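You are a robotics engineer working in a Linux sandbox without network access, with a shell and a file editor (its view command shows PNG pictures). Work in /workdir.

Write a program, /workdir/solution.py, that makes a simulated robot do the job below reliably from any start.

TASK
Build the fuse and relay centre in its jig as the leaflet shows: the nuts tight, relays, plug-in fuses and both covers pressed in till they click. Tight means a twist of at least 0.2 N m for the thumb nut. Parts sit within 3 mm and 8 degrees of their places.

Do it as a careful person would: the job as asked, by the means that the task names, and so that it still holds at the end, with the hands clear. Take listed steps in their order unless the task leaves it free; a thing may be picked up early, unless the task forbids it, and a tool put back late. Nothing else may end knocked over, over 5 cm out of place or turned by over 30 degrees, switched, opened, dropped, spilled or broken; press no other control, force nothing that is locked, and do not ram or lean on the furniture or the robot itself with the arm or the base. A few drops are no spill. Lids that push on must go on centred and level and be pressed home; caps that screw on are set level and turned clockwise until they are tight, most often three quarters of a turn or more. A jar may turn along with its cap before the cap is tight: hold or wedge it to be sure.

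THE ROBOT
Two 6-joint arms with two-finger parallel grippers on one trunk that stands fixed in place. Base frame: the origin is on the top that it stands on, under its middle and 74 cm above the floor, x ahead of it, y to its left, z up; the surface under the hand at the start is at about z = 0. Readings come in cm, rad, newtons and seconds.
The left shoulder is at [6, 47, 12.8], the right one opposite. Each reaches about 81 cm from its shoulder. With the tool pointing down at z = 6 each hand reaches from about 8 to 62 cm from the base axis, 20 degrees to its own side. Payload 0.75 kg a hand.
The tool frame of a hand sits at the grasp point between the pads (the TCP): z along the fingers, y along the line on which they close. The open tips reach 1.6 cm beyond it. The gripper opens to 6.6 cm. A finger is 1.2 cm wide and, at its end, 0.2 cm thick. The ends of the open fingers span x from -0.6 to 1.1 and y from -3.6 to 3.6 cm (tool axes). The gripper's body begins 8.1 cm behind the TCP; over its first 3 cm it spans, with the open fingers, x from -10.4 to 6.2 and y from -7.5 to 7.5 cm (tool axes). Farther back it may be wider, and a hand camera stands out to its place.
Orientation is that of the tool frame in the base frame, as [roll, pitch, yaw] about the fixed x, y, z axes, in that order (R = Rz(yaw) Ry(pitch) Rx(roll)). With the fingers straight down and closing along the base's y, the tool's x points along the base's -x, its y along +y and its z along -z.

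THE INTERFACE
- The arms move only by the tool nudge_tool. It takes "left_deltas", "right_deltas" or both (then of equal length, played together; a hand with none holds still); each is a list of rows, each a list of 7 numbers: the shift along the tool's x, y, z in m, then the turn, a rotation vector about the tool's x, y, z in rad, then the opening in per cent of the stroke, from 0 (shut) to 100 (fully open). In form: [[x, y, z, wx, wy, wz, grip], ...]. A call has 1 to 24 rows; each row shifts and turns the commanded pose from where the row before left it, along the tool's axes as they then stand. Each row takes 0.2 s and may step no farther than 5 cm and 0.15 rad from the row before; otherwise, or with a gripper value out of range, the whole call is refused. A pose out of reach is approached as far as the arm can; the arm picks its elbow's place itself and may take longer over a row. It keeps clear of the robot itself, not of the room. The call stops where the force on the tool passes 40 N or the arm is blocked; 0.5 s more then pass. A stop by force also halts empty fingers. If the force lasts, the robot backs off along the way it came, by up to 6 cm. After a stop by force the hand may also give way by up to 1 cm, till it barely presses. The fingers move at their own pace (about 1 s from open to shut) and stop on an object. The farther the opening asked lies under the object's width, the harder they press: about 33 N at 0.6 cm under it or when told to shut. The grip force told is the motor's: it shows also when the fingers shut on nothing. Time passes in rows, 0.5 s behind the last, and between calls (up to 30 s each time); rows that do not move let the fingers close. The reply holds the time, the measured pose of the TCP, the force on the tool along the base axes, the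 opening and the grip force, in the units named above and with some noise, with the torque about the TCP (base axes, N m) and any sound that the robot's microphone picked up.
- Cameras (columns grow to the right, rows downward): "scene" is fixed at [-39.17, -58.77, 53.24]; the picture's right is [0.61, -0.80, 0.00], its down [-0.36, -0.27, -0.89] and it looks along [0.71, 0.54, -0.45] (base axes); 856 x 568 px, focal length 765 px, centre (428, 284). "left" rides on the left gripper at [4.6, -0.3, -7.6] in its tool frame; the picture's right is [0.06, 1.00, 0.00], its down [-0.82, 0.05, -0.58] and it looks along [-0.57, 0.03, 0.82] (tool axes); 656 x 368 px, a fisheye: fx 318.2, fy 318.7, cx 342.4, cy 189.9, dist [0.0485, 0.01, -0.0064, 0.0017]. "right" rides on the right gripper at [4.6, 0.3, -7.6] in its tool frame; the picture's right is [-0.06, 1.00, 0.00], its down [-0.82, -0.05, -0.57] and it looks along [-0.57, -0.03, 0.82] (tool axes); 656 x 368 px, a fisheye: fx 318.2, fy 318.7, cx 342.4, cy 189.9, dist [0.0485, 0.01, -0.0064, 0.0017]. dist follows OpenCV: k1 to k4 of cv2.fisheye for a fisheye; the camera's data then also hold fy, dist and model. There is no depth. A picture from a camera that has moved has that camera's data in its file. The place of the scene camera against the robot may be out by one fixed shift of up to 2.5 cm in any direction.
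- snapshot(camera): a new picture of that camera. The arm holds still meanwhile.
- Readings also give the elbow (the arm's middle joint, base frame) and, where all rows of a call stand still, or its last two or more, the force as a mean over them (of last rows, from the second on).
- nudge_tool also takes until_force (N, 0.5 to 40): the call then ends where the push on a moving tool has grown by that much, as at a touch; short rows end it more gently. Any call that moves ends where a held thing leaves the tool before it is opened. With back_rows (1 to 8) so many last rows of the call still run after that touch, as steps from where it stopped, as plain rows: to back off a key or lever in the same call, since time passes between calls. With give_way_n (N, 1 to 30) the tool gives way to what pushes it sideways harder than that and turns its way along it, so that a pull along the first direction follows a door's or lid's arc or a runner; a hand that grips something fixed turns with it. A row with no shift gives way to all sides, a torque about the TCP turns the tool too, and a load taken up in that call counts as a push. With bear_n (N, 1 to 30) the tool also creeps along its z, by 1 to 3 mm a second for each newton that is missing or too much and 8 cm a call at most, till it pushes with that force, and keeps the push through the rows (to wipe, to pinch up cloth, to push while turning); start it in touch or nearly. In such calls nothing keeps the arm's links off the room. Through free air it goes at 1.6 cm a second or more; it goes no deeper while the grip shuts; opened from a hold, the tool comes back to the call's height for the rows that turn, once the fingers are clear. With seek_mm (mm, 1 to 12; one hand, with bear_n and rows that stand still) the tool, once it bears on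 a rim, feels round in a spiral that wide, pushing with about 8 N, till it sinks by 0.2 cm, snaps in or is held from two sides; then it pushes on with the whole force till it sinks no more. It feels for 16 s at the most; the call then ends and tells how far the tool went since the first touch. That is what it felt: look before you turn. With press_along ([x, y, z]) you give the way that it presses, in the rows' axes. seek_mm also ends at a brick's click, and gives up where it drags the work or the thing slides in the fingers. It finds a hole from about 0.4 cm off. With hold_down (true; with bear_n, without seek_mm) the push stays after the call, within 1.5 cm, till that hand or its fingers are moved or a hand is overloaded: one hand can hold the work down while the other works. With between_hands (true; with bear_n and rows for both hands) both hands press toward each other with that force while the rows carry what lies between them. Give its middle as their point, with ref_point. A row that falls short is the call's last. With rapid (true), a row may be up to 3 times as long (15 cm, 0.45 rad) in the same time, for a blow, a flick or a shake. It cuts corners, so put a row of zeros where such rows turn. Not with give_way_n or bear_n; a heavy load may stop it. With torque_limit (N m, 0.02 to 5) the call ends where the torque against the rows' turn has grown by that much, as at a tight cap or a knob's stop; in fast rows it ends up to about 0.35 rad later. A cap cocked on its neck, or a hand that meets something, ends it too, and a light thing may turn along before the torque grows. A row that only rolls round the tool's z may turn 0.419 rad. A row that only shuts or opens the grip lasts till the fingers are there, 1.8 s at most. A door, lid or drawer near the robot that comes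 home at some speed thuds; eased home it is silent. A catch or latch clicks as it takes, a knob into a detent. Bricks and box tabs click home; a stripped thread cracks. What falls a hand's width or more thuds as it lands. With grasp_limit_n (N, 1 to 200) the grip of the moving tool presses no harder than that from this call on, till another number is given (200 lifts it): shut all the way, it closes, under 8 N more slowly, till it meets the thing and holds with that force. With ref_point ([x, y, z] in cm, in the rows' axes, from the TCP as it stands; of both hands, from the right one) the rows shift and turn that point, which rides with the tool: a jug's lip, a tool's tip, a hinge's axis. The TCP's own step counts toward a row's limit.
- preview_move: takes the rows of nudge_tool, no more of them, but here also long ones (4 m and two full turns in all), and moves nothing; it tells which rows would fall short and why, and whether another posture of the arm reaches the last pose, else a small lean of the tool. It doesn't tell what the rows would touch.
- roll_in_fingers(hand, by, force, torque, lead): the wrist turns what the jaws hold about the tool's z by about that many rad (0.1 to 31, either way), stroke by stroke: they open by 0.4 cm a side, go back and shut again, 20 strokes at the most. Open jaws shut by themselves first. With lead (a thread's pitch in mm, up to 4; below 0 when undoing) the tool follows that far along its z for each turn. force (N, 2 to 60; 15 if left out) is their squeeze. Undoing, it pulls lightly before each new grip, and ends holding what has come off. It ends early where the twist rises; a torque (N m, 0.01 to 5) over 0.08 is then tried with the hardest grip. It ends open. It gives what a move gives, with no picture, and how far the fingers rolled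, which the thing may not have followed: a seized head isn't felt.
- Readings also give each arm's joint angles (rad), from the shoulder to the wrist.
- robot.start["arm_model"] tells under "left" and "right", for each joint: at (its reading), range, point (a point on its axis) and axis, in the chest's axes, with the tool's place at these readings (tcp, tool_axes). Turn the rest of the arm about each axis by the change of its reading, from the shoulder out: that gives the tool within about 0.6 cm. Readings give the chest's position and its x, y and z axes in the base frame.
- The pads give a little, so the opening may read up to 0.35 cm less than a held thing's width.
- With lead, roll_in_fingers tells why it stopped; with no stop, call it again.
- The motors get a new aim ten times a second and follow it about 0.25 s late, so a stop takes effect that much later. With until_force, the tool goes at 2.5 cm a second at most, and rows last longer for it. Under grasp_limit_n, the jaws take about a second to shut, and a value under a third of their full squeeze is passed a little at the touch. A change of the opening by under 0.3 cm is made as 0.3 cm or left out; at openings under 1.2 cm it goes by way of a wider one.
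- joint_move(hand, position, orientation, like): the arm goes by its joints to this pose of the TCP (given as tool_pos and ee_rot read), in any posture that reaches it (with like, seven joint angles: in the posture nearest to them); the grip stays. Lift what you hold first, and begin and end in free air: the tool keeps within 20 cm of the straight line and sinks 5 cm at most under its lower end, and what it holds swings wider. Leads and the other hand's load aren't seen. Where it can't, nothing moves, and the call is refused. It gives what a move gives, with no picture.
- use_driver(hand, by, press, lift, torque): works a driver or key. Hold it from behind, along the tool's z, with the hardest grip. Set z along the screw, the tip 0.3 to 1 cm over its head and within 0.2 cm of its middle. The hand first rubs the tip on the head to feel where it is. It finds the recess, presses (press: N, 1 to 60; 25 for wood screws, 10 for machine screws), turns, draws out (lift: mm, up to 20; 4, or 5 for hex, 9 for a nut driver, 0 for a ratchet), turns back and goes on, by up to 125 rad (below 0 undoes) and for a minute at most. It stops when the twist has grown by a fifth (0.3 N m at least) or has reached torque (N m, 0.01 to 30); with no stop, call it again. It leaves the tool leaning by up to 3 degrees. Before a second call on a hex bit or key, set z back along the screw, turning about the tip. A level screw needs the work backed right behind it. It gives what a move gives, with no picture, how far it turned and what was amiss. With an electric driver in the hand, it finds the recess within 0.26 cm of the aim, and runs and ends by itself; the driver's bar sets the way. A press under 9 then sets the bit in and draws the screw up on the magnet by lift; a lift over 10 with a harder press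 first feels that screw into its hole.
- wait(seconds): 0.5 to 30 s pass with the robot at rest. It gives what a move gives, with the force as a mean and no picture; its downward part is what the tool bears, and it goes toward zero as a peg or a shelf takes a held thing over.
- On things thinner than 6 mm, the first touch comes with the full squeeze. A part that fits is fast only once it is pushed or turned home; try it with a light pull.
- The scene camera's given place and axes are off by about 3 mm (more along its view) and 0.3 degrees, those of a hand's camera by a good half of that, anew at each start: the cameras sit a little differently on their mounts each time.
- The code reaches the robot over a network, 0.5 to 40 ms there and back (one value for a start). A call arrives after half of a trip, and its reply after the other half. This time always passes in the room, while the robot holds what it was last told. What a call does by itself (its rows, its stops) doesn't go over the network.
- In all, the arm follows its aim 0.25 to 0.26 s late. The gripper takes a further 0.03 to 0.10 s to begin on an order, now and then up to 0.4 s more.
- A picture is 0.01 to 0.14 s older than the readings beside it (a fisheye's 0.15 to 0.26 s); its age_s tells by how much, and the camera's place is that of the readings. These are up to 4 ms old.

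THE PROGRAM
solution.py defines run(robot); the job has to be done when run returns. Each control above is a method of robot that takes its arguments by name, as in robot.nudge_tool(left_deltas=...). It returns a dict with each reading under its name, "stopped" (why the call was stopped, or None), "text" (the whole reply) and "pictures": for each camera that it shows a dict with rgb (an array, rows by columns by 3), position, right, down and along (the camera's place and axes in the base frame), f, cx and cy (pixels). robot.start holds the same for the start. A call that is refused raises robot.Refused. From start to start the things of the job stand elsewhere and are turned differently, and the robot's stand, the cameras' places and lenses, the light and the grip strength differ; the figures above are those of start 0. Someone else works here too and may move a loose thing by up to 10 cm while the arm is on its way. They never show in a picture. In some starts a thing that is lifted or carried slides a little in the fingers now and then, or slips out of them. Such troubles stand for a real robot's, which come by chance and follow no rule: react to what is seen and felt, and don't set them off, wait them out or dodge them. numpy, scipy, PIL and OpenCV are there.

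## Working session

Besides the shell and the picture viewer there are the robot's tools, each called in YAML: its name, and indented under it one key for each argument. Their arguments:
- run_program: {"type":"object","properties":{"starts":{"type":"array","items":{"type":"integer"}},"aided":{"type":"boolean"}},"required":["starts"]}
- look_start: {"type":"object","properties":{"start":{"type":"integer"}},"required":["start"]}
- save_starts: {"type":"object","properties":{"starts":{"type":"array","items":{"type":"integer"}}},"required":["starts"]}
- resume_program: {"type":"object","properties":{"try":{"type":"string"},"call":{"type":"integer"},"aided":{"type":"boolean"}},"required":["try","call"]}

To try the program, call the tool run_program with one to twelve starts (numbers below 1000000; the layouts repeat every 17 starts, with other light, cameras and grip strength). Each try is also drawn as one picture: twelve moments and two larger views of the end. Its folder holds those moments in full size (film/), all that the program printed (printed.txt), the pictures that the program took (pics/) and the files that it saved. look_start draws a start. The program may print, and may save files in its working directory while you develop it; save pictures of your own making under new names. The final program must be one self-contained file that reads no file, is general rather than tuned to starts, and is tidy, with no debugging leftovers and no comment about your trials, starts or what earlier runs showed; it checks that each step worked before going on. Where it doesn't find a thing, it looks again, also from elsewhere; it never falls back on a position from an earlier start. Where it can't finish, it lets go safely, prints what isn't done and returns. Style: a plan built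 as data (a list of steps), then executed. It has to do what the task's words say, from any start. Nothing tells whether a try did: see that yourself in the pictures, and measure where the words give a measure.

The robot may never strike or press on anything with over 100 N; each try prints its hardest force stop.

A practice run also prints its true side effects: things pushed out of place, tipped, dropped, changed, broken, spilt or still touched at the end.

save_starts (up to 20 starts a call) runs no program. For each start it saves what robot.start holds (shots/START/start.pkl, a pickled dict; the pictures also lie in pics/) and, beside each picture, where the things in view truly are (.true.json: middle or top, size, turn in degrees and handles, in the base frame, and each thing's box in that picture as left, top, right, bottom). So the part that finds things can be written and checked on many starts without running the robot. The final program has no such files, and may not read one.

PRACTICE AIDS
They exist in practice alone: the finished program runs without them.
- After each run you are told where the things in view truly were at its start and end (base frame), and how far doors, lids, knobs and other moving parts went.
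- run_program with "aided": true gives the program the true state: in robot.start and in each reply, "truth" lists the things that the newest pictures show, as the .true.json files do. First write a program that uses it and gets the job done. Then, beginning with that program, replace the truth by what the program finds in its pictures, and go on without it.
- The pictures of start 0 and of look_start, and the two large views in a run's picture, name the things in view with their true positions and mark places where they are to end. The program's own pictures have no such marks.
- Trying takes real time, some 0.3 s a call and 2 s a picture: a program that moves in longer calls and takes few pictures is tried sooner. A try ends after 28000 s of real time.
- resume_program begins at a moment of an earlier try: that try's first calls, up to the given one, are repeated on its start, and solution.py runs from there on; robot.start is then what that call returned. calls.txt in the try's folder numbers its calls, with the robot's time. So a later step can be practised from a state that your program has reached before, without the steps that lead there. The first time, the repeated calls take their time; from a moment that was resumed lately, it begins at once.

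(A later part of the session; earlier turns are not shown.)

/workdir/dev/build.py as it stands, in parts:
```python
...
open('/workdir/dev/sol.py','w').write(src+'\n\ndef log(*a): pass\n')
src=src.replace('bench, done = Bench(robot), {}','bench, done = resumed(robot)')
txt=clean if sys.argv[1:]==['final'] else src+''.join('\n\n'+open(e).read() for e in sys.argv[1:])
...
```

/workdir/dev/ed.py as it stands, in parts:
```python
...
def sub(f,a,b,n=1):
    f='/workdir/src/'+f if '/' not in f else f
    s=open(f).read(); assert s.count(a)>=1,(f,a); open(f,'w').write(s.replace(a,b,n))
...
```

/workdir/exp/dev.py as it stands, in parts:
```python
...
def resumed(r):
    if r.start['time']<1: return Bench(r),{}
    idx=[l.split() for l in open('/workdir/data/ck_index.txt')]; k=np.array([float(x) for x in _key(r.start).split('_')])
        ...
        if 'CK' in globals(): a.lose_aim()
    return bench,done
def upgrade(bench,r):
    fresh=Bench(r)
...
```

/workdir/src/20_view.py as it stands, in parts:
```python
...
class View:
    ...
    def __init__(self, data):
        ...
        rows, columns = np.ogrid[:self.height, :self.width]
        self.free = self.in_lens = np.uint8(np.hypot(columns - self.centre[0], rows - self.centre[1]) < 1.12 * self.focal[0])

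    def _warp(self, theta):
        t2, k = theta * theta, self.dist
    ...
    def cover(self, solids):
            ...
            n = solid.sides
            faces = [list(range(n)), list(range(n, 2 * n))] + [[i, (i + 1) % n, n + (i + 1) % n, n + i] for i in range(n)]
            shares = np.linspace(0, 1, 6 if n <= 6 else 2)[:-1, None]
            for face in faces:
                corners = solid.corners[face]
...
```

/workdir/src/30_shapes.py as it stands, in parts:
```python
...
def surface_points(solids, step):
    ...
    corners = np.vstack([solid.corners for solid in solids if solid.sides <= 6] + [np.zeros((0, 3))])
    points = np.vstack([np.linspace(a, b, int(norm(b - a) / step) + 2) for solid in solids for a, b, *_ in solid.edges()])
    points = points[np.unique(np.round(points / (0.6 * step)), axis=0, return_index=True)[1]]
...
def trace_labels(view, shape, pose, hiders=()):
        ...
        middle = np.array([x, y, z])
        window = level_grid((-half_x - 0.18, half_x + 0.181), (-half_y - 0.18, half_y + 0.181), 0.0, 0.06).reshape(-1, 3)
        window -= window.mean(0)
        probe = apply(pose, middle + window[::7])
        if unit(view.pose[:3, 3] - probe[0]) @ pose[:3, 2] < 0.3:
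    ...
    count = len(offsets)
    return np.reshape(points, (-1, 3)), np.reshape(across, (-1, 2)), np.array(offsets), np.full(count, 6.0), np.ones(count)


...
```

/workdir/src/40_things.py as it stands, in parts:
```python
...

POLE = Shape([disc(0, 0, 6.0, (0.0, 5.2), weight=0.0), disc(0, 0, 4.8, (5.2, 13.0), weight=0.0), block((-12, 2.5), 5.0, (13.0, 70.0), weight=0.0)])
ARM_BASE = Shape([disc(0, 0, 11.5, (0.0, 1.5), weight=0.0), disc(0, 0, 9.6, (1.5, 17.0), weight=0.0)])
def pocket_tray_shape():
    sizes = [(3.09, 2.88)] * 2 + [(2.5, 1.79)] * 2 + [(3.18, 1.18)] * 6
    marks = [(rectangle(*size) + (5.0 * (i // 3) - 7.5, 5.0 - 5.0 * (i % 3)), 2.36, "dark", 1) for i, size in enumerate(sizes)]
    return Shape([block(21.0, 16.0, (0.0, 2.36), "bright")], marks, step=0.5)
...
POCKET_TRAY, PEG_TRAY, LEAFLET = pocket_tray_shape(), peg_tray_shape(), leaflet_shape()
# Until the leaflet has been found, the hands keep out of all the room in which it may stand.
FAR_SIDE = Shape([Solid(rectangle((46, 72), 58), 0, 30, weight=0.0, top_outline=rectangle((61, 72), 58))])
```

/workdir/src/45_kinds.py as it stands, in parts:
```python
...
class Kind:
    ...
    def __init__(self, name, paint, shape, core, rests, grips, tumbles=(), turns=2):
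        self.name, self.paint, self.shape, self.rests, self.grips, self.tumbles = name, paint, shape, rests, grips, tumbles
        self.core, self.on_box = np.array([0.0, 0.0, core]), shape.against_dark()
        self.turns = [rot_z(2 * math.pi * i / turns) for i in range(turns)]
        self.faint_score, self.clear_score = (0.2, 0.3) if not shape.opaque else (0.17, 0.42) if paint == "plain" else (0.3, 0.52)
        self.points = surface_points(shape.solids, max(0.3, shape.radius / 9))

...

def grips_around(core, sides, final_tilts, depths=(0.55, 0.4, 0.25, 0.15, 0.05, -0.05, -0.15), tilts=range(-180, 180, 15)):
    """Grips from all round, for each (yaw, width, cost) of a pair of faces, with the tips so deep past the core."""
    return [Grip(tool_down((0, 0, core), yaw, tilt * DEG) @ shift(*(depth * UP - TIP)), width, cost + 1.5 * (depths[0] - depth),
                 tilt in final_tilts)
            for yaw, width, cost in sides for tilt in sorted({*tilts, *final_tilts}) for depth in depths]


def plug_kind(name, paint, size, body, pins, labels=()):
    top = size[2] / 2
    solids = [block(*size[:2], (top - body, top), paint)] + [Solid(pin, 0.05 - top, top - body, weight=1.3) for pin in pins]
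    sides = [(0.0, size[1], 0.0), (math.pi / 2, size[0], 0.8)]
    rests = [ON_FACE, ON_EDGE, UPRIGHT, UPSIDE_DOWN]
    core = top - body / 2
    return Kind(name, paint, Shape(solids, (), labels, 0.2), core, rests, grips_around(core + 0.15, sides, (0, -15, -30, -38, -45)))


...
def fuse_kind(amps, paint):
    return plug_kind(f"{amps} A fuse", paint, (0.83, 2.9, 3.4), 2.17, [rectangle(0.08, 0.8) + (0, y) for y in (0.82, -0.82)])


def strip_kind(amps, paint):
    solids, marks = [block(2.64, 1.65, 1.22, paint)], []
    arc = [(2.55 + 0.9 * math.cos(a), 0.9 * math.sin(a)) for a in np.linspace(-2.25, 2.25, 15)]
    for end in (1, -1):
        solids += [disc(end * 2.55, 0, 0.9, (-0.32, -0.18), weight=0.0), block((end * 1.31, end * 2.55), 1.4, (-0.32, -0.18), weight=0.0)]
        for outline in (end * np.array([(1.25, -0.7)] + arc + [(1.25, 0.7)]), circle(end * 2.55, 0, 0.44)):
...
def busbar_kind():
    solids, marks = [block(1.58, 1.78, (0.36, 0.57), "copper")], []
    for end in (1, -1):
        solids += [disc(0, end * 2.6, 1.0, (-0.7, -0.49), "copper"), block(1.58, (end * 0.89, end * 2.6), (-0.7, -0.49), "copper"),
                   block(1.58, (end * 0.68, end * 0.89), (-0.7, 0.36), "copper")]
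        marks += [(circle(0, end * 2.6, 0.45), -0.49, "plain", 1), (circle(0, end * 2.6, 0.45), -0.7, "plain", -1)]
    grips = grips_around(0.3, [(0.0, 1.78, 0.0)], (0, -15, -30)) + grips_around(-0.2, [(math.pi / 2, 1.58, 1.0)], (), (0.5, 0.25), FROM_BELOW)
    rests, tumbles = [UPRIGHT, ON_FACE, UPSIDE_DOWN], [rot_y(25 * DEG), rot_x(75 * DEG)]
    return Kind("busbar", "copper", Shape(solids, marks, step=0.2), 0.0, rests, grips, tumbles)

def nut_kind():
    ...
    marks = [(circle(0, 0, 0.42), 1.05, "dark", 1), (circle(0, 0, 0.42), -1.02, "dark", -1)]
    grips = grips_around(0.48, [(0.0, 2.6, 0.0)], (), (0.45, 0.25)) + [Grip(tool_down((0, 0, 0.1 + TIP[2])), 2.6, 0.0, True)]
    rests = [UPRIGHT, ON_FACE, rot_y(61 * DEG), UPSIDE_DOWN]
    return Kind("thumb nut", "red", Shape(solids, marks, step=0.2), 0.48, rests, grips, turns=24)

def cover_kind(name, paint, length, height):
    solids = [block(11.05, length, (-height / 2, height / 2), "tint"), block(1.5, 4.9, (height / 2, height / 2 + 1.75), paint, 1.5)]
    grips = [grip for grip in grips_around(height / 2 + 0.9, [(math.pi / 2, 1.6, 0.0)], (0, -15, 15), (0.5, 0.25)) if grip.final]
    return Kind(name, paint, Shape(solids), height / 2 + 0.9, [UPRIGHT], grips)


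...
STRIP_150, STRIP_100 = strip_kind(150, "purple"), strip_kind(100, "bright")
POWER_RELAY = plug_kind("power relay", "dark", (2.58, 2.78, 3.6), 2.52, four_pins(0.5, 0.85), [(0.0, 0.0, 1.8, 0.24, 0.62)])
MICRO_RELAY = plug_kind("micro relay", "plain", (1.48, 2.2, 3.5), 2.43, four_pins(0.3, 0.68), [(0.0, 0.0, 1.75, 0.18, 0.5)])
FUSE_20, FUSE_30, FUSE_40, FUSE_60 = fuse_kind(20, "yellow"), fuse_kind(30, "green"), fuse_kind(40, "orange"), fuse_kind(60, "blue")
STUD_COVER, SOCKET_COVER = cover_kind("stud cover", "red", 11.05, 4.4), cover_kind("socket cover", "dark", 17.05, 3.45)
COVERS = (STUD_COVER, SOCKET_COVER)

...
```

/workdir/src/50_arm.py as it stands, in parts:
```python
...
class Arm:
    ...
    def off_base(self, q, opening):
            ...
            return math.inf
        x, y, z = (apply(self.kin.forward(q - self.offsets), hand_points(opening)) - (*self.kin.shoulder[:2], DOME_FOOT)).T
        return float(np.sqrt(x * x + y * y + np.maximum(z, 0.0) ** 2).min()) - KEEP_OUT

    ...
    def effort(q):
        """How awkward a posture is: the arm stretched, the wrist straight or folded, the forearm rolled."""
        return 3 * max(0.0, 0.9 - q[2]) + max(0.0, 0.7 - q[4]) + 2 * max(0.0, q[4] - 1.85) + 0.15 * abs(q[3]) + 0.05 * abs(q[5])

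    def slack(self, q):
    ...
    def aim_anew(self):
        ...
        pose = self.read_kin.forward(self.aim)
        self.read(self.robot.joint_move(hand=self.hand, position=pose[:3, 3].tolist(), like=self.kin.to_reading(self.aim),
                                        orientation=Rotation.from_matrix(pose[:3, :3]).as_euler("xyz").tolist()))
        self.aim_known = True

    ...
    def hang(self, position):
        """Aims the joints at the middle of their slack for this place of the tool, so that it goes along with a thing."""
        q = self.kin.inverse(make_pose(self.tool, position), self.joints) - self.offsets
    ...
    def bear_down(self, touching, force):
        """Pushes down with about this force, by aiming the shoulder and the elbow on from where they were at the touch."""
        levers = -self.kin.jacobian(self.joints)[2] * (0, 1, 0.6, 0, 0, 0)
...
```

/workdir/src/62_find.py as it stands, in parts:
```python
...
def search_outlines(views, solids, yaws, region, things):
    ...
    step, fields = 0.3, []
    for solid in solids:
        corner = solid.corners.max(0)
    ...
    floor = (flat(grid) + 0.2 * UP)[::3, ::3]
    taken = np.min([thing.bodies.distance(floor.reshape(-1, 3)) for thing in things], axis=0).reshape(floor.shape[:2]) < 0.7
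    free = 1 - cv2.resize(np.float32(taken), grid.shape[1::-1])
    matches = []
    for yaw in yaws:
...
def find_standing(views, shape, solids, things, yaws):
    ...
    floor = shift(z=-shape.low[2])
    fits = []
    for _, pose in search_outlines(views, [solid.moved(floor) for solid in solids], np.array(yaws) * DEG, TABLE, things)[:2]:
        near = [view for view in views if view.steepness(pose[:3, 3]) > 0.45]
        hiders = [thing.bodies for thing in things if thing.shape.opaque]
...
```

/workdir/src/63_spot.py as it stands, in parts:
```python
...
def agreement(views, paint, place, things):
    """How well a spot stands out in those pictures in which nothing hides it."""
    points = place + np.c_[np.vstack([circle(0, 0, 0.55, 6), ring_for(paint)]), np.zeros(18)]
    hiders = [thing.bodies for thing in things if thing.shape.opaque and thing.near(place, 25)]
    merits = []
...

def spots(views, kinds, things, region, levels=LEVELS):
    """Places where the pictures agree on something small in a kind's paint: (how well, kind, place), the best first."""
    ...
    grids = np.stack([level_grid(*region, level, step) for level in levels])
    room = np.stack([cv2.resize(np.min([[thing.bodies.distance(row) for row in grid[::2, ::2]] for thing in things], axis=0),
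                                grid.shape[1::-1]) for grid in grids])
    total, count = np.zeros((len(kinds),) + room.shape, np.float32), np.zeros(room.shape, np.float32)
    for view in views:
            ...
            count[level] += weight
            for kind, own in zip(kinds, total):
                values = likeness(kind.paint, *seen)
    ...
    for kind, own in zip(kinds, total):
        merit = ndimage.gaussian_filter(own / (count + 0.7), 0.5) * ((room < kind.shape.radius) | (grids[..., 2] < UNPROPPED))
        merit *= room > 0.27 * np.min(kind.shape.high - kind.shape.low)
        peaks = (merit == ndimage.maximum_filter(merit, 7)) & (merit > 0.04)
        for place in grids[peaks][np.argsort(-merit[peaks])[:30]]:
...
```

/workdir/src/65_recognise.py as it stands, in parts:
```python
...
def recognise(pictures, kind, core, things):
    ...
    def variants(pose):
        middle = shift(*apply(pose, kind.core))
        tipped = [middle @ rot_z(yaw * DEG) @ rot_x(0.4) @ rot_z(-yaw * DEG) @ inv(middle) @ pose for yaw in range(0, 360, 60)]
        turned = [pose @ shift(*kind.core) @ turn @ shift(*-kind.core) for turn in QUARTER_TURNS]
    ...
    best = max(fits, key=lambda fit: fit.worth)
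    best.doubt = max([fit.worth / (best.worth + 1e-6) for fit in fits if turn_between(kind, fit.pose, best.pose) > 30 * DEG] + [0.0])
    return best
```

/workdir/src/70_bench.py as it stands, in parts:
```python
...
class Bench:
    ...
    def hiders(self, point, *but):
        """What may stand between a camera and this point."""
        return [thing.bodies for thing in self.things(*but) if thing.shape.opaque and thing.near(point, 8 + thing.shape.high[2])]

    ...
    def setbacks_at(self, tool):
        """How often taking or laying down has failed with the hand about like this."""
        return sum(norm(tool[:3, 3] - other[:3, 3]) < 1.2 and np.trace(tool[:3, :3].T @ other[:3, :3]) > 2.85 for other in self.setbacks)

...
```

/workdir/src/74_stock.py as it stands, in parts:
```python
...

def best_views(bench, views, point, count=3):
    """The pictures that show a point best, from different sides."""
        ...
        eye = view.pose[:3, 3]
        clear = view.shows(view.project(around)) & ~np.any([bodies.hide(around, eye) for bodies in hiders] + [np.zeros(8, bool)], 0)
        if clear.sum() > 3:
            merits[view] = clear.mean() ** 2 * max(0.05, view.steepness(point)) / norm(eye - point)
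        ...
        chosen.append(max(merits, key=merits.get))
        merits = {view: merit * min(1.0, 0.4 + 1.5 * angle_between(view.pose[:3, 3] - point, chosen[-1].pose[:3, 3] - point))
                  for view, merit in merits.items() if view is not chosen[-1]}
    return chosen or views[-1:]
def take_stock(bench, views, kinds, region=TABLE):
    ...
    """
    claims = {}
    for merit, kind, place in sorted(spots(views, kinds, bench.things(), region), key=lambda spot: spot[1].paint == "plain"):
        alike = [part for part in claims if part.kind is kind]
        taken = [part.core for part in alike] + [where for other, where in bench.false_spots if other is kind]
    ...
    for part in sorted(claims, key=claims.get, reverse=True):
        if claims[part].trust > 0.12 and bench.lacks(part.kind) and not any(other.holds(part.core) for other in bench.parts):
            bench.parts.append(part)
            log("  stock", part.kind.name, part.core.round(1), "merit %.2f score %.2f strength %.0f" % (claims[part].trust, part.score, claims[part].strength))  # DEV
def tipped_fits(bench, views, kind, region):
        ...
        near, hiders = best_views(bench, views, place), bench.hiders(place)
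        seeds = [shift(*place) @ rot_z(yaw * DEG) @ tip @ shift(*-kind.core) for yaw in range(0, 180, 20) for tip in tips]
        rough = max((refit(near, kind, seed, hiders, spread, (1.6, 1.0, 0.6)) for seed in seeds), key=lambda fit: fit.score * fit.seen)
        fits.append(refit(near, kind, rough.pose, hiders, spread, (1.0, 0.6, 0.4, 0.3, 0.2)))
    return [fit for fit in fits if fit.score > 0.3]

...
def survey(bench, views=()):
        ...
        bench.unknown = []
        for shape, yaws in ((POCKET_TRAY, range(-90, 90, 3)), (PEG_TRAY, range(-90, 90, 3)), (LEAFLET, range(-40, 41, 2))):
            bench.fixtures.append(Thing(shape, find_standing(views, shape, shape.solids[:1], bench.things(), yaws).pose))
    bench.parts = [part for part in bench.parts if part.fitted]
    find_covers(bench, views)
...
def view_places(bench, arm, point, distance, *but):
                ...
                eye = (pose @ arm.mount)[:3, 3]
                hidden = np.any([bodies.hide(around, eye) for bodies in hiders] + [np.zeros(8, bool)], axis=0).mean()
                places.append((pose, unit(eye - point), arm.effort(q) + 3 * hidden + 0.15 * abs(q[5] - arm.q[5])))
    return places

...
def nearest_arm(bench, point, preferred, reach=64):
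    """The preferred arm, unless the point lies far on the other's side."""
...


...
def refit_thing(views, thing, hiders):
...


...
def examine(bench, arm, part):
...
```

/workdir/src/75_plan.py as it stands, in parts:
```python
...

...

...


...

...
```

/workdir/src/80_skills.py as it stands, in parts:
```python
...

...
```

```bash
cd /workdir; export OMP_NUM_THREADS=1 OPENBLAS_NUM_THREADS=1; cat > tmp/wrap1.py <<'E'
import sys; sys.path.insert(0,'/workdir/dev')
from ed import sub
def brk(f,line_part,at,indent):
    """break the line that holds line_part before the text `at`, with this indent"""
    p='/workdir/src/'+f; L=open(p).read().split('\n')
    idx=[i for i,l in enumerate(L) if line_part in l and len(l)>120]; assert len(idx)==1,(f,line_part,idx)
    l=L[idx[0]]; k=l.rindex(at)
    if isinstance(indent,str): indent=l.index(indent)+len(indent)
    L[idx[0]:idx[0]+1]=[l[:k].rstrip(),' '*indent+l[k:]]
    open(p,'w').write('\n'.join(L))
f='20_view.py'
sub(f,'''        self.free = self.in_lens = np.uint8(np.hypot(columns - self.centre[0], rows - self.centre[1]) < 1.12 * self.focal[0])
''','''        self.in_lens = np.uint8(np.hypot(columns - self.centre[0], rows - self.centre[1]) < 1.12 * self.focal[0])
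        self.free = self.in_lens
''')
sub(f,'''            faces = [list(range(n)), list(range(n, 2 * n))] + [[i, (i + 1) % n, n + (i + 1) % n, n + i] for i in range(n)]
''','''            faces = [list(range(n)), list(range(n, 2 * n))]
            faces += [[i, (i + 1) % n, n + (i + 1) % n, n + i] for i in range(n)]
''')
f='30_shapes.py'
brk(f,'points = np.vstack([np.linspace(a, b','for solid in solids','np.vstack([')
sub(f,'''        window = level_grid((-half_x - 0.18, half_x + 0.181), (-half_y - 0.18, half_y + 0.181), 0.0, 0.06).reshape(-1, 3)
        window -= window.mean(0)
''','''        ranges = [(-half - 0.18, half + 0.181) for half in (half_x, half_y)]
        window = level_grid(*ranges, 0.0, 0.06).reshape(-1, 3)
        window -= window.mean(0)
''')
sub(f,'''    return np.reshape(points, (-1, 3)), np.reshape(across, (-1, 2)), np.array(offsets), np.full(count, 6.0), np.ones(count)
''','''    weights, clarity = np.full(count, 6.0), np.ones(count)
    return np.reshape(points, (-1, 3)), np.reshape(across, (-1, 2)), np.array(offsets), weights, clarity
''')
f='40_things.py'
brk(f,'POLE = Shape','block((-12','Shape([')
brk(f,'marks = [(rectangle(*size) + (5.0','for i, size','marks = [')
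f='45_kinds.py'
sub(f,'''        self.name, self.paint, self.shape, self.rests, self.grips, self.tumbles = name, paint, shape, rests, grips, tumbles
''','''        self.name, self.paint, self.shape = name, paint, shape
        self.rests, self.grips, self.tumbles = rests, grips, tumbles
''')
sub(f,'''        self.faint_score, self.clear_score = (0.2, 0.3) if not shape.opaque else (0.17, 0.42) if paint == "plain" else (0.3, 0.52)
''','''        scores = (0.2, 0.3) if not shape.opaque else (0.17, 0.42) if paint == "plain" else (0.3, 0.52)
        self.faint_score, self.clear_score = scores
''')
brk(f,'def grips_around','tilts=range','grips_around(')
sub(f,'''    return [Grip(tool_down((0, 0, core), yaw, tilt * DEG) @ shift(*(depth * UP - TIP)), width, cost + 1.5 * (depths[0] - depth),
                 tilt in final_tilts)
''','''    return [Grip(tool_down((0, 0, core), yaw, tilt * DEG) @ shift(*(depth * UP - TIP)), width,
                 cost + 1.5 * (depths[0] - depth), tilt in final_tilts)
''')
sub(f,'''    solids = [block(*size[:2], (top - body, top), paint)] + [Solid(pin, 0.05 - top, top - body, weight=1.3) for pin in pins]
''','''    solids = [block(*size[:2], (top - body, top), paint)]
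    solids += [Solid(pin, 0.05 - top, top - body, weight=1.3) for pin in pins]
''')
sub(f,'''    return Kind(name, paint, Shape(solids, (), labels, 0.2), core, rests, grips_around(core + 0.15, sides, (0, -15, -30, -38, -45)))
''','''    grips = grips_around(core + 0.15, sides, (0, -15, -30, -38, -45))
    return Kind(name, paint, Shape(solids, (), labels, 0.2), core, rests, grips)
''')
sub(f,'''    return plug_kind(f"{amps} A fuse", paint, (0.83, 2.9, 3.4), 2.17, [rectangle(0.08, 0.8) + (0, y) for y in (0.82, -0.82)])
''','''    blades = [rectangle(0.08, 0.8) + (0, y) for y in (0.82, -0.82)]
    return plug_kind(f"{amps} A fuse", paint, (0.83, 2.9, 3.4), 2.17, blades)
''')
brk(f,'solids += [disc(end * 2.55','block((end','solids += [')
brk(f,'solids += [disc(0, end * 2.6','block(1.58','solids += [')
sub(f,'''    grips = grips_around(0.3, [(0.0, 1.78, 0.0)], (0, -15, -30)) + grips_around(-0.2, [(math.pi / 2, 1.58, 1.0)], (), (0.5, 0.25), FROM_BELOW)
''','''    grips = grips_around(0.3, [(0.0, 1.78, 0.0)], (0, -15, -30))
    grips += grips_around(-0.2, [(math.pi / 2, 1.58, 1.0)], (), (0.5, 0.25), FROM_BELOW)
''')
sub(f,'''    grips = grips_around(0.48, [(0.0, 2.6, 0.0)], (), (0.45, 0.25)) + [Grip(tool_down((0, 0, 0.1 + TIP[2])), 2.6, 0.0, True)]
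''','''    grips = grips_around(0.48, [(0.0, 2.6, 0.0)], (), (0.45, 0.25))
    grips += [Grip(tool_down((0, 0, 0.1 + TIP[2])), 2.6, 0.0, True)]
''')
sub(f,'''    solids = [block(11.05, length, (-height / 2, height / 2), "tint"), block(1.5, 4.9, (height / 2, height / 2 + 1.75), paint, 1.5)]
    grips = [grip for grip in grips_around(height / 2 + 0.9, [(math.pi / 2, 1.6, 0.0)], (0, -15, 15), (0.5, 0.25)) if grip.final]
    return Kind(name, paint, Shape(solids), height / 2 + 0.9, [UPRIGHT], grips)
''','''    top = height / 2
    solids = [block(11.05, length, (-top, top), "tint"), block(1.5, 4.9, (top, top + 1.75), paint, 1.5)]
    grips = grips_around(top + 0.9, [(math.pi / 2, 1.6, 0.0)], (0, -15, 15), (0.5, 0.25), ())
    return Kind(name, paint, Shape(solids), top + 0.9, [UPRIGHT], grips)
''')
brk(f,'POWER_RELAY = ','[(0.0, 0.0','plug_kind(')
brk(f,'MICRO_RELAY = ','[(0.0, 0.0','plug_kind(')
sub(f,'''FUSE_20, FUSE_30, FUSE_40, FUSE_60 = fuse_kind(20, "yellow"), fuse_kind(30, "green"), fuse_kind(40, "orange"), fuse_kind(60, "blue")
STUD_COVER, SOCKET_COVER = cover_kind("stud cover", "red", 11.05, 4.4), cover_kind("socket cover", "dark", 17.05, 3.45)
''','''FUSE_20, FUSE_30 = fuse_kind(20, "yellow"), fuse_kind(30, "green")
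FUSE_40, FUSE_60 = fuse_kind(40, "orange"), fuse_kind(60, "blue")
STUD_COVER = cover_kind("stud cover", "red", 11.05, 4.4)
SOCKET_COVER = cover_kind("socket cover", "dark", 17.05, 3.45)
''')
f='50_arm.py'
sub(f,'''        x, y, z = (apply(self.kin.forward(q - self.offsets), hand_points(opening)) - (*self.kin.shoulder[:2], DOME_FOOT)).T
''','''        points = apply(self.kin.forward(q - self.offsets), hand_points(opening))
        x, y, z = (points - (*self.kin.shoulder[:2], DOME_FOOT)).T
''')
sub(f,'''        return 3 * max(0.0, 0.9 - q[2]) + max(0.0, 0.7 - q[4]) + 2 * max(0.0, q[4] - 1.85) + 0.15 * abs(q[3]) + 0.05 * abs(q[5])
''','''        return (3 * max(0.0, 0.9 - q[2]) + max(0.0, 0.7 - q[4]) + 2 * max(0.0, q[4] - 1.85)
                + 0.15 * abs(q[3]) + 0.05 * abs(q[5]))
''')
sub(f,'''        self.read(self.robot.joint_move(hand=self.hand, position=pose[:3, 3].tolist(), like=self.kin.to_reading(self.aim),
                                        orientation=Rotation.from_matrix(pose[:3, :3]).as_euler("xyz").tolist()))
''','''        position, orientation = pose[:3, 3].tolist(), Rotation.from_matrix(pose[:3, :3]).as_euler("xyz").tolist()
        self.read(self.robot.joint_move(hand=self.hand, position=position, orientation=orientation,
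                                        like=self.kin.to_reading(self.aim)))
''')
sub(f,'"""Aims the joints at the middle of their slack for this place of the tool, so that it goes along with a thing."""','"""Aims the joints at the middle of their slack for this place, so that the tool goes along with a thing."""')
sub(f,'"""Pushes down with about this force, by aiming the shoulder and the elbow on from where they were at the touch."""','"""Pushes down with about this force, by aiming the shoulder and the elbow on from their aim at the touch."""')
f='62_find.py'
sub(f,'''    taken = np.min([thing.bodies.distance(floor.reshape(-1, 3)) for thing in things], axis=0).reshape(floor.shape[:2]) < 0.7
    free = 1 - cv2.resize(np.float32(taken), grid.shape[1::-1])
''','''    room = np.min([thing.bodies.distance(floor.reshape(-1, 3)) for thing in things], axis=0).reshape(floor.shape[:2])
    free = 1 - cv2.resize(np.float32(room < 0.7), grid.shape[1::-1])
''')
sub(f,'''    fits = []
    for _, pose in search_outlines(views, [solid.moved(floor) for solid in solids], np.array(yaws) * DEG, TABLE, things)[:2]:
''','''    fits, standing = [], [solid.moved(floor) for solid in solids]
    for _, pose in search_outlines(views, standing, np.array(yaws) * DEG, TABLE, things)[:2]:
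''')
f='63_spot.py'
sub(f,'''    room = np.stack([cv2.resize(np.min([[thing.bodies.distance(row) for row in grid[::2, ::2]] for thing in things], axis=0),
                                grid.shape[1::-1]) for grid in grids])
''','''    room = np.stack([room_on(grid, things) for grid in grids])
''')
sub(f,'''def spots(views''','''def room_on(grid, things):
    """How far each point of a level grid is from the things."""
    coarse = np.min([[thing.bodies.distance(row) for row in grid[::2, ::2]] for thing in things], axis=0)
    return cv2.resize(coarse, grid.shape[1::-1])


def spots(views''')
sub(f,'''        merit = ndimage.gaussian_filter(own / (count + 0.7), 0.5) * ((room < kind.shape.radius) | (grids[..., 2] < UNPROPPED))
''','''        merit = ndimage.gaussian_filter(own / (count + 0.7), 0.5)
        merit *= (room < kind.shape.radius) | (grids[..., 2] < UNPROPPED)
''')
f='65_recognise.py'
brk(f,'tipped = [middle','for yaw in','tipped = [')
sub(f,'''    best.doubt = max([fit.worth / (best.worth + 1e-6) for fit in fits if turn_between(kind, fit.pose, best.pose) > 30 * DEG] + [0.0])
''','''    rivals = [fit.worth for fit in fits if turn_between(kind, fit.pose, best.pose) > 30 * DEG]
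    best.doubt = max(rivals, default=0.0) / (best.worth + 1e-6)
''')
f='70_bench.py'
brk(f,'return [thing.bodies for thing in self.things','if thing.shape','return [')
brk(f,'return sum(norm(tool','for other in','return sum(')
f='74_stock.py'
sub(f,'''        clear = view.shows(view.project(around)) & ~np.any([bodies.hide(around, eye) for bodies in hiders] + [np.zeros(8, bool)], 0)
''','''        clear = view.shows(view.project(around)) & ~hidden(around, eye, hiders)
''')
sub(f,'''def best_views(''','''def hidden(points, eye, hiders):
    return np.any([np.zeros(len(points), bool), *(bodies.hide(points, eye) for bodies in hiders)], axis=0)


def best_views(''')
sub(f,'''                hidden = np.any([bodies.hide(around, eye) for bodies in hiders] + [np.zeros(8, bool)], axis=0).mean()
                places.append((pose, unit(eye - point), arm.effort(q) + 3 * hidden + 0.15 * abs(q[5] - arm.q[5])))
''','''                cost = arm.effort(q) + 3 * hidden(around, eye, hiders).mean() + 0.15 * abs(q[5] - arm.q[5])
                places.append((pose, unit(eye - point), cost))
''')
sub(f,'''        merits = {view: merit * min(1.0, 0.4 + 1.5 * angle_between(view.pose[:3, 3] - point, chosen[-1].pose[:3, 3] - point))
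''','''        side = chosen[-1].pose[:3, 3] - point
        merits = {view: merit * min(1.0, 0.4 + 1.5 * angle_between(view.pose[:3, 3] - point, side))
''')
sub(f,'''    claims = {}
    for merit, kind, place in sorted(spots(views, kinds, bench.things(), region), key=lambda spot: spot[1].paint == "plain"):
''','''    claims, found = {}, spots(views, kinds, bench.things(), region)
    for merit, kind, place in sorted(found, key=lambda spot: spot[1].paint == "plain"):
''')
sub(f,'''        if claims[part].trust > 0.12 and bench.lacks(part.kind) and not any(other.holds(part.core) for other in bench.parts):
''','''        listed = any(other.holds(part.core) for other in bench.parts)
        if claims[part].trust > 0.12 and bench.lacks(part.kind) and not listed:
''')
brk(f,'seeds = [shift(*place)','for yaw in','seeds = [')
brk(f,'rough = max((refit','key=lambda','rough = max(')
sub(f,'''        for shape, yaws in ((POCKET_TRAY, range(-90, 90, 3)), (PEG_TRAY, range(-90, 90, 3)), (LEAFLET, range(-40, 41, 2))):
            bench.fixtures.append(Thing(shape, find_standing(views, shape, shape.solids[:1], bench.things(), yaws).pose))
''','''        for shape, yaws in FIXTURES:
            fit = find_standing(views, shape, shape.solids[:1], bench.things(), yaws)
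            bench.fixtures.append(Thing(shape, fit.pose))
''')
sub('40_things.py','''# Until the leaflet has been found''','''# Each of them with the turns, in degrees, at which it is looked for.
FIXTURES = [(POCKET_TRAY, range(-90, 90, 3)), (PEG_TRAY, range(-90, 90, 3)), (LEAFLET, range(-40, 41, 2))]
# Until the leaflet has been found''')
sub(f,'''    return preferred if norm(point[:2] - preferred.kin.shoulder[:2]) < reach else bench.arms["left" if point[1] > 0 else "right"]
''','''    if norm(point[:2] - preferred.kin.shoulder[:2]) < reach:
        return preferred
    return bench.arms["left" if point[1] > 0 else "right"]
''')
sub(f,'''    return fit_shape(views, thing.shape, thing.pose, thing.pose, (0.4, 0.4, 0.1, 0.01, 0.01, 0.03), (9, 5, 3, 2), hiders)
''','''    spread = (0.4, 0.4, 0.1, 0.01, 0.01, 0.03)
    return fit_shape(views, thing.shape, thing.pose, thing.pose, spread, (9, 5, 3, 2), hiders)
''')
sub(f,'''            fit = refit(views, kind, part.pose, bench.hiders(part.core, part), (0.5, 0.5, 0.2, 0.01, 0.01, 0.05), (0.8, 0.4, 0.2, 0.1))
            fit.doubt = 0.0
''','''            spread = (0.5, 0.5, 0.2, 0.01, 0.01, 0.05)
            fit = refit(views, kind, part.pose, bench.hiders(part.core, part), spread, (0.8, 0.4, 0.2, 0.1))
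''')
sub(f,'''        if fit.score > share * kind.clear_score and fit.doubt < doubt and (kind in COVERS or oddness(kind, fit.pose, things) < 0.6):
''','''        sure = fit.score > share * kind.clear_score and fit.doubt < doubt
        if sure and (kind in COVERS or oddness(kind, fit.pose, things) < 0.6):
''')
brk(f,'bench.parts = [other for other in bench.parts if other is part','if other is part','bench.parts = [')
f='75_plan.py'
sub(f,'''            return Hold(arm, grip, pose, raised(tool, sunk), opening, cost) if among > 0 and bench.setbacks_at(tool) < 2 else None
''','''            usable = among > 0 and bench.setbacks_at(tool) < 2
            return Hold(arm, grip, pose, raised(tool, sunk), opening, cost) if usable else None
''')
brk(f,'return cheapest(Move(take.cost','for grip, take','return cheapest(')
sub(f,'''    round_one = len(kind.turns) > 2 and abs(rest[2, 2]) > 0.99
    return [kind.lying(rest, *place[:2], yaw * DEG) for place in places for yaw in range(0, 360, 360 if round_one else 30)]
''','''    yaws = [0] if len(kind.turns) > 2 and abs(rest[2, 2]) > 0.99 else range(0, 360, 30)
    return [kind.lying(rest, *place[:2], yaw * DEG) for place in places for yaw in yaws]
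''')
sub(f,'''    choices = [(order, rest, fittings) for order, rest in enumerate(kind.rests)] + [(0, tumble, {}) for tumble in kind.tumbles]
''','''    choices = [(order, rest, fittings) for order, rest in enumerate(kind.rests)]
    choices += [(0, tumble, {}) for tumble in kind.tumbles]
''')
brk(f,'move = cheapest(pair_up(takes','for pose in','move = cheapest(')
sub(f,'''        wide_enough = [opening for opening in (4.2, 5.0, 5.8, FULL_OPENING) if straddles(part.kind, inv(part.pose) @ tool, opening - 0.6)]
''','''        wide_enough = [opening for opening in (4.2, 5.0, 5.8, FULL_OPENING)
                       if straddles(part.kind, inv(part.pose) @ tool, opening - 0.6)]
''')
sub(f,'"""A hold that can slide a part over the table, and the shift; the first with room to spare, else the least cramped."""','"""A hold and a shift that slide a part over the table; the first with room to spare, else the least cramped."""')
sub(f,'''        (cost, room), tool, opening = min(((judged(*entry, [0 * UP, HOVER * UP, way / 2, way, way + HOVER * UP]), *entry[:2])
                                           for entry in tools), key=lambda entry: entry[0])
''','''        steps = [0 * UP, HOVER * UP, way / 2, way, way + HOVER * UP]
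        (cost, room), tool, opening = min(((judged(*entry, steps), *entry[:2]) for entry in tools),
                                          key=lambda entry: entry[0])
''')
f='80_skills.py'
brk(f,'fits = [refit([view], part.kind','for lengths in','fits = [')
sub(f,'''    shifts = [(0.0, 0.0)] if fit.score > 0.7 * kind.clear_score else [(x, z) for x in (-0.4, 0.0, 0.4) for z in (0.0, 0.5)]
''','''    shifts = [(0.0, 0.0)] if fit.score > 0.7 * kind.clear_score else itertools.product((-0.4, 0.0, 0.4), (0.0, 0.5))
''')
sub(f,'''    fit = max([fit] + [other for other in others if other.score > 1.35 * fit.score and other.seen > 0.8 * fit.seen], key=lambda fit: fit.score)
''','''    better = [other for other in others if other.score > 1.35 * fit.score and other.seen > 0.8 * fit.seen]
    fit = max([fit] + better, key=lambda fit: fit.score)
''')
sub(f,'''    q = arm.kin.inverse(goal)
    if q is None or clearance(bench.things(), apply(bench.box.pose @ place @ inv(arm.in_hand), hand_points(arm.opening))) < -0.1:
''','''    hand = apply(bench.box.pose @ place @ inv(arm.in_hand), hand_points(arm.opening))
    if arm.kin.inverse(goal) is None or clearance(bench.things(), hand) < -0.1:
''')
sub(f,'"""Lowers the held part onto its studs or into its pocket, feeling for the way if need be; tells whether it went in."""','"""Lowers the held part onto its studs or into its pocket, by feel if need be; tells whether it went in."""')
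sub(f,'"""Brings the fingers upright over a point of the box; gives the tool\'s pose with its middle line\'s tip on that point."""','"""Brings the fingers upright over a point of the box; gives the tool\'s pose that has their tips on it."""')
brk(f,'costs = [arm.effort(q) - min','for _, q in','costs = [')
sub(f,'''    tool = over_box(bench, arm, apply(step.place, part.shape.high * UP) + step.travel * UP, (0.5 * math.pi, -0.5 * math.pi))
    tool = tool @ shift(-TIP[0] / 2)
''','''    top = apply(step.place, part.shape.high * UP) + step.travel * UP
    tool = over_box(bench, arm, top, (0.5 * math.pi, -0.5 * math.pi)) @ shift(-TIP[0] / 2)
''')
sub(f,'"""Takes a nut anew in the middle of the pads and turns it on in small steps; gives the twist that it was felt to bear."""','"""Takes a nut anew in the middle of the pads and turns it on in small steps; gives the twist that it bore."""')
sub(f,'''    spread, reaches = (0.15, 0.15, 0.25, 0.05, 0.05, 0.05), reaches_for(views, goal[:3, 3], (0.35, 0.2, 0.12, 0.08))
    starts = [raised(goal, height) for height in {0.0, step.travel}]
    fit = max((fit_shape(anchored, part.kind.on_box, start, shift(*start[:3, 3]), spread, reaches, hiders) for start in starts),
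              key=lambda fit: fit.score)
''','''    spread, reaches = (0.15, 0.15, 0.25, 0.05, 0.05, 0.05), reaches_for(views, goal[:3, 3], (0.35, 0.2, 0.12, 0.08))
    starts = [raised(goal, height) for height in {0.0, step.travel}]
    fit = max((fit_shape(anchored, part.kind.on_box, start, shift(*start[:3, 3]), spread, reaches, hiders)
               for start in starts), key=lambda fit: fit.score)
''')
f='90_job.py'
brk(f,'*(Step(kind.name, kind, "left"','for kind,','*(')
sub(f,'''    *(Step(f"thumb nut''','''    *(Step(f"thumb nut''')
sub(f,'''    return score > 0.6 * part.kind.clear_score and norm(gap[:2]) < 0.35 and -0.3 < gap[2] < height + 0.3 and angle < 12 * DEG
''','''    in_place = norm(gap[:2]) < 0.35 and -0.3 < gap[2] < height + 0.3 and angle < 12 * DEG
    return in_place and score > 0.6 * part.kind.clear_score
''')
E
python3 tmp/wrap1.py; for f in src/*.py; do awk -v f=$f 'length($0)>120 && $0 !~ /# DEV$/ {print f":"NR": "$0}' $f; done
```

```text
src/90_job.py:14: # For each column of pockets: the height of a plug's middle when it is home, and what goes into the far and the near row.
```

```bash
cd /workdir; export OMP_NUM_THREADS=1 OPENBLAS_NUM_THREADS=1; cat > tmp/wrap2.py <<'E'
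import sys,re; sys.path.insert(0,'/workdir/dev')
from ed import sub,func
sub('90_job.py',"# For each column of pockets: the height of a plug's middle when it is home, and what goes into the far and the near row.","# For each column of pockets: how high a plug's middle is when it is home, and the plugs of the far and the near row.")
sub('90_job.py','def across(x, y, z):','def crosswise(x, y, z):')
sub('90_job.py',' across(',' crosswise(',99)
sub('90_job.py','''    *(Step(f"{kind.name}, {row} row", kind, "right", crosswise''','''    *(Step(f"{kind.name}, {row} row", kind, "right", crosswise''')
sub('10_geom.py','import contextlib\n','''"""Builds the fuse and relay centre in its jig.

The arms are first calibrated on the fuse box, and the table is looked over with the hand cameras. Then the steps of
PLAN are carried out one by one: a part is found, taken (and laid down again where it has to be turned over), steered
into its place by sight, checked there, and then tightened or pressed till it clicks.

Lengths are in cm, angles in rad, and poses are 4 x 4 matrices.
"""

import contextlib
''')
sub('10_geom.py','# Lengths are in cm, angles in rad, poses are 4 x 4 matrices.\n','')
f='20_view.py'
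func(f,'rays','','    '); func(f,'on_level','','    ')
sub(f,'''        flat, depth = points[..., :2], points[..., 2]
        if self.dist is None:
            return flat / np.maximum(depth, 1e-3)[..., None] * self.focal + self.centre
        radius = np.sqrt(flat[..., 0] ** 2 + flat[..., 1] ** 2) + 1e-9
        return flat * (''','''        aside, depth = points[..., :2], points[..., 2]
        if self.dist is None:
            return aside / np.maximum(depth, 1e-3)[..., None] * self.focal + self.centre
        radius = np.sqrt(aside[..., 0] ** 2 + aside[..., 1] ** 2) + 1e-9
        return aside * (''')
sub(f,'''    flat = pixels.reshape(-1, 2).astype(np.float32)
    count = len(flat)
    flat = np.concatenate([flat, np.zeros((256 - count % 256, 2), np.float32)]).reshape(-1, 256, 2)
    values = cv2.remap(image, flat, None''','''    listed = pixels.reshape(-1, 2).astype(np.float32)
    count = len(listed)
    padded = np.concatenate([listed, np.zeros((256 - count % 256, 2), np.float32)]).reshape(-1, 256, 2)
    values = cv2.remap(image, padded, None''')
f='30_shapes.py'
sub(f,'''def disc(x, y, radius, z, paint="plain", weight=1.0, top_radius=None):
    return Solid(circle(x, y, radius), *z, paint, weight, circle(x, y, top_radius or radius))''','''def disc(x, y, radius, z, paint="plain", weight=1.0):
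    return Solid(circle(x, y, radius), *z, paint, weight)''')
sub(f,'def moved(self, pose, grow=0.0):','def moved(self, pose):')
sub(f,'pose[:3, 3] + grow','pose[:3, 3]')
sub(f,'''        enter = np.maximum.reduceat(np.where(fall >= 0, crossing, 0.0), self.firsts, axis=1)
        leave = np.minimum.reduceat(np.where(fall < 0, crossing, 1.0), self.firsts, axis=1)
        return (np.maximum(enter, 0.0) < leave).any(1)''','''        way_in = np.maximum.reduceat(np.where(fall >= 0, crossing, 0.0), self.firsts, axis=1)
        way_out = np.minimum.reduceat(np.where(fall < 0, crossing, 1.0), self.firsts, axis=1)
        return (np.maximum(way_in, 0.0) < way_out).any(1)''')
sub(f,'''    """A fitted pose; score is the share of the visible edges found in place, seen is how much was visible."""

    def __init__(self, pose, score, seen, information):
        self.pose, self.score, self.seen, self.information = pose, score, seen, information
''','''    """A fitted pose; score is the share of the visible edges found in place, seen is how much was visible.

    worth and doubt are for comparing it with other ways in which a part may lie.
    """

    def __init__(self, pose, score, seen):
        self.pose, self.score, self.seen = pose, score, seen
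        self.worth = self.doubt = 0.0
''')
sub(f,'    score, seen, information = 0.0, 0.0, stiffness\n','    score = seen = 0.0\n')
sub(f,'return Fit(current, 0.0, 0.0, stiffness)','return Fit(current, 0.0, 0.0)')
sub(f,'return Fit(current, score, seen, information)','return Fit(current, score, seen)')
f='60_calib.py'
sub(f,'''@ arm.read_mount
    return fit
''','''@ arm.read_mount
''')
sub(f,'    return box, float(np.median(np.abs(result.fun[own.size:])))\n','    return box\n')
sub('72_startup.py','''    box, _ = calibrate(sightings, box)
    bench.box = Thing(BOX, box)
''','''    bench.box = Thing(BOX, calibrate(sightings, box))
''')
sub('63_spot.py',"# Each paint's colour,","# ---------------------------------------------------------------- spotting small parts by their paint\n\n# Each paint's colour,")
f='80_skills.py'
sub(f,'for stroke in range(16):','for _ in range(16):')
sub(f,'log("   stop", stroke,','log("   stop", _,'); sub(f,'log("   stroke", stroke,','log("   stroke", _,')
E
python3 tmp/wrap2.py; for f in src/*.py; do awk -v f=$f 'length($0)>120 && $0 !~ /# DEV$/ {print f":"NR": "$0}' $f; done; python3 dev/build.py final; sed -n 205,235p solution.py; grep -n "log(\|DEV\|print(" solution.py; diff <(sed -n 1,2500p tmp/final_pretidy.py) solution.py | grep -c '^[<>]'; cat tmp/s1.py; cat tmp/smoke.py
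```

```text
2468 lines
unused: []
    def _warp(self, theta):
        t2, k = theta * theta, self.dist
        return theta * (1 + t2 * (k[0] + t2 * (k[1] + t2 * (k[2] + t2 * k[3]))))

    def lens(self, points):
        """Pixels of points given in the camera's frame."""
        aside, depth = points[..., :2], points[..., 2]
        if self.dist is None:
            return aside / np.maximum(depth, 1e-3)[..., None] * self.focal + self.centre
        radius = np.sqrt(aside[..., 0] ** 2 + aside[..., 1] ** 2) + 1e-9
        return aside * (self._warp(np.arctan2(radius, depth)) / radius)[..., None] * self.focal + self.centre

    def project(self, points):
        return self.lens(apply(inv(self.pose), points))

    def steepness(self, points):
        """The sine of the angle at which the camera looks down on points."""
        return unit(self.pose[:3, 3] - points)[..., 2]

    def inside(self, pixels, margin=2):
        return ((pixels[..., 0] > margin) & (pixels[..., 0] < self.width - 1 - margin)
                & (pixels[..., 1] > margin) & (pixels[..., 1] < self.height - 1 - margin))

    def shows(self, pixels):
        columns = np.clip(pixels[..., 0], 0, self.width - 1).astype(int)
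        rows = np.clip(pixels[..., 1], 0, self.height - 1).astype(int)
        return self.inside(pixels) & (self.free[rows, columns] > 0)

    def cover(self, solids):
        """A mask of the pixels that these solids fill."""
        mask = np.zeros((self.height, self.width), np.uint8)
1072:    level = np.log(grey + 8).astype(np.float32)
1155:        amount = cv2.GaussianBlur(np.log(sample(view.image, pixels) + 8) @ np.float32(PROBES[paint]), (0, 0), 0.8)
1220:    red, green, blue = np.moveaxis(np.log(sample(view.image, pixels) + 8), -1, 0)
1221:    return red - green, green - blue, (red + green + blue) / 3 - math.log(table_brightness(view) + 8)
2464:        print(f"Stopped at {trouble}. Not done:", "; ".join(step.name for step in PLAN if step.name not in done))
321
import sys,time,os; sys.path.insert(0,'/workdir/dev')
from live import *
G['log']=lambda *a: None
for r in sys.argv[1:]:
    d=rundir(r); ck=sorted(int(f.split('/')[-1][:-3]) for f in glob.glob(d+'/ck/*.pk'))[0]; b=bench_at(r,ck)
    ns=[int(os.path.basename(f)[:4]) for f in sorted(glob.glob(d+'/im/*.png'))]
    vs=[view(r,b,n) for n in ns if 0<n<=ck]
    old=[p for p in b.parts if p.kind not in COVERS]; b.parts=[p for p in b.parts if p.kind in COVERS]
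    t=time.time(); take_stock(b,vs,[k for k in NEEDED if k not in COVERS]); new=b.parts[2:]
    def odd(A,B): return [(p.kind.name,p.core.round(1).tolist()) for p in A if not any(q.kind is p.kind and norm(q.core-p.core)<1.0 for q in B)]
    print(r,len(old),len(new),'gone',odd(old,new),'new',odd(new,old),'%.0fs'%(time.time()-t),flush=True)
import sys,os,runpy; sys.path.insert(0,'/workdir/dev')
from util import *
run,n=sys.argv[1],int(sys.argv[2])
rep=[l[3] for l in load('/workdir/runs/'+run) if l[0]==n and 'time' in l[3]][0]
os.makedirs('/workdir/tmp/sm',exist_ok=True); os.chdir('/workdir/tmp/sm')
class R:
    start=rep
    class Refused(Exception): pass
    def __getattr__(s,name):
        def f(**kw): print(name); sys.exit()
        return f
runpy.run_path('/workdir/solution.py')['run'](R())
```

```bash
cd /workdir; export OMP_NUM_THREADS=1 OPENBLAS_NUM_THREADS=1; cat > tmp/wrap3.py <<'E'
import sys,re; sys.path.insert(0,'/workdir/dev')
from ed import sub,func
f='90_job.py'
sub(f,'bench, done = Bench(robot), {}','bench, done = Bench(robot), []')
sub(f,'''            done[step.name] = carry_out(bench, step)
''','''            carry_out(bench, step)
            done.append(step.name)
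''')
sub(f,'; done = {step.name: None for step in PLAN} | done  # DEV','  # DEV')
sub(f,'''                step.finish(bench, arm, part, step)
            return part
''','''                step.finish(bench, arm, part, step)
            return
''')
sub('/workdir/dev/build.py',"'bench, done = Bench(robot), {}'","'bench, done = Bench(robot), []'")
sub('/workdir/exp/dev.py',"return Bench(r),{}","return Bench(r),[]")
sub('/workdir/exp/dev.py',"    return bench,done\n","    return bench,list(done)\n")
E
python3 tmp/wrap3.py; python3 dev/build.py final; cp solution.py tmp/final_new.py
python3 - <<'E'
import runpy,numpy as np
A=runpy.run_path('/workdir/tmp/final_pretidy.py'); B=runpy.run_path('/workdir/tmp/final_new.py')
def same(a,b,path,seen=set()):
    if isinstance(a,np.ndarray): assert a.shape==b.shape and np.allclose(a,b),path
    elif isinstance(a,(list,tuple)):
        assert len(a)==len(b),path
        for i,(x,y) in enumerate(zip(a,b)): same(x,y,path+f'[{i}]')
    elif callable(a) or type(a).__name__=='module': pass
    elif hasattr(a,'__dict__') and not isinstance(a,dict):
        if id(a) in seen: return
        seen.add(id(a)); assert vars(a).keys()==vars(b).keys(),path
        for k in vars(a): same(vars(a)[k],vars(b)[k],path+'.'+k)
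    elif isinstance(a,dict): same(list(a.values()),list(b.values()),path)
    else: assert a==b or abs(a-b)<1e-9,(path,a,b)
for n in A:
    if n.isupper() and not n.startswith('__'): same(A[n],B[n],n)
print('constants same; new names',set(B)-set(A),'gone',set(A)-set(B))
E
python3 dev/build.py exp/rec.py exp/dev.py; ls runs | grep ^046; python3 tmp/s1.py 046_start1028 046_start1033 046_start1036; python3 tmp/smoke.py 034_start1 949 | head
```

```text
2469 lines
unused: []
constants same; new names {'crosswise', 'FIXTURES', 'hidden', 'room_on'} gone {'across'}
2591 lines
046_start1028
046_start1029
046_start1030
046_start1031
046_start1032
046_start1033
046_start1034
046_start1035
046_start1036
046_start1037
046_start1038
046_start1039
046_start1028 17 17 gone [] new [] 16s
046_start1033 17 17 gone [] new [] 19s
046_start1036 17 17 gone [] new [] 18s
wait
END troubles 0 t=1317 calls=949 cpu=0 real=0
```

```bash
cd /workdir; export OMP_NUM_THREADS=1 OPENBLAS_NUM_THREADS=1; python3 dev/build.py final; cp -r src old/src_048; cp solution.py old/final_048.py; grep -n "open(\|truth\|DEV\| log(" solution.py; tail -32 solution.py; df -h /workdir | tail -1
```

```text
2469 lines
unused: []
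                raise Trouble("it does not sit in its place")
            if step.finish:
                step.finish(bench, arm, part, step)
            return
        except bench.mishaps as mishap:
            reason = mishap
    raise Trouble(f"{step.name}: {reason}")


def get_ready(bench):
    for _ in range(3):
        try:
            unfold(bench)
            return survey(bench, calibrate_arms(bench))
        except bench.mishaps as mishap:
            reason = mishap
    raise Trouble(f"the first look round: {reason}")


def run(robot):
    bench, done = Bench(robot), []
    try:
        get_ready(bench)
        for step in PLAN:
            carry_out(bench, step)
            done.append(step.name)
    except Trouble as trouble:
        print(f"Stopped at {trouble}. Not done:", "; ".join(step.name for step in PLAN if step.name not in done))
    with contextlib.suppress(*bench.mishaps):
        recover(bench)
        for arm in bench.arms.values():
            bench.park(arm)
/dev/vda        252G   13G   69G  15% /
```

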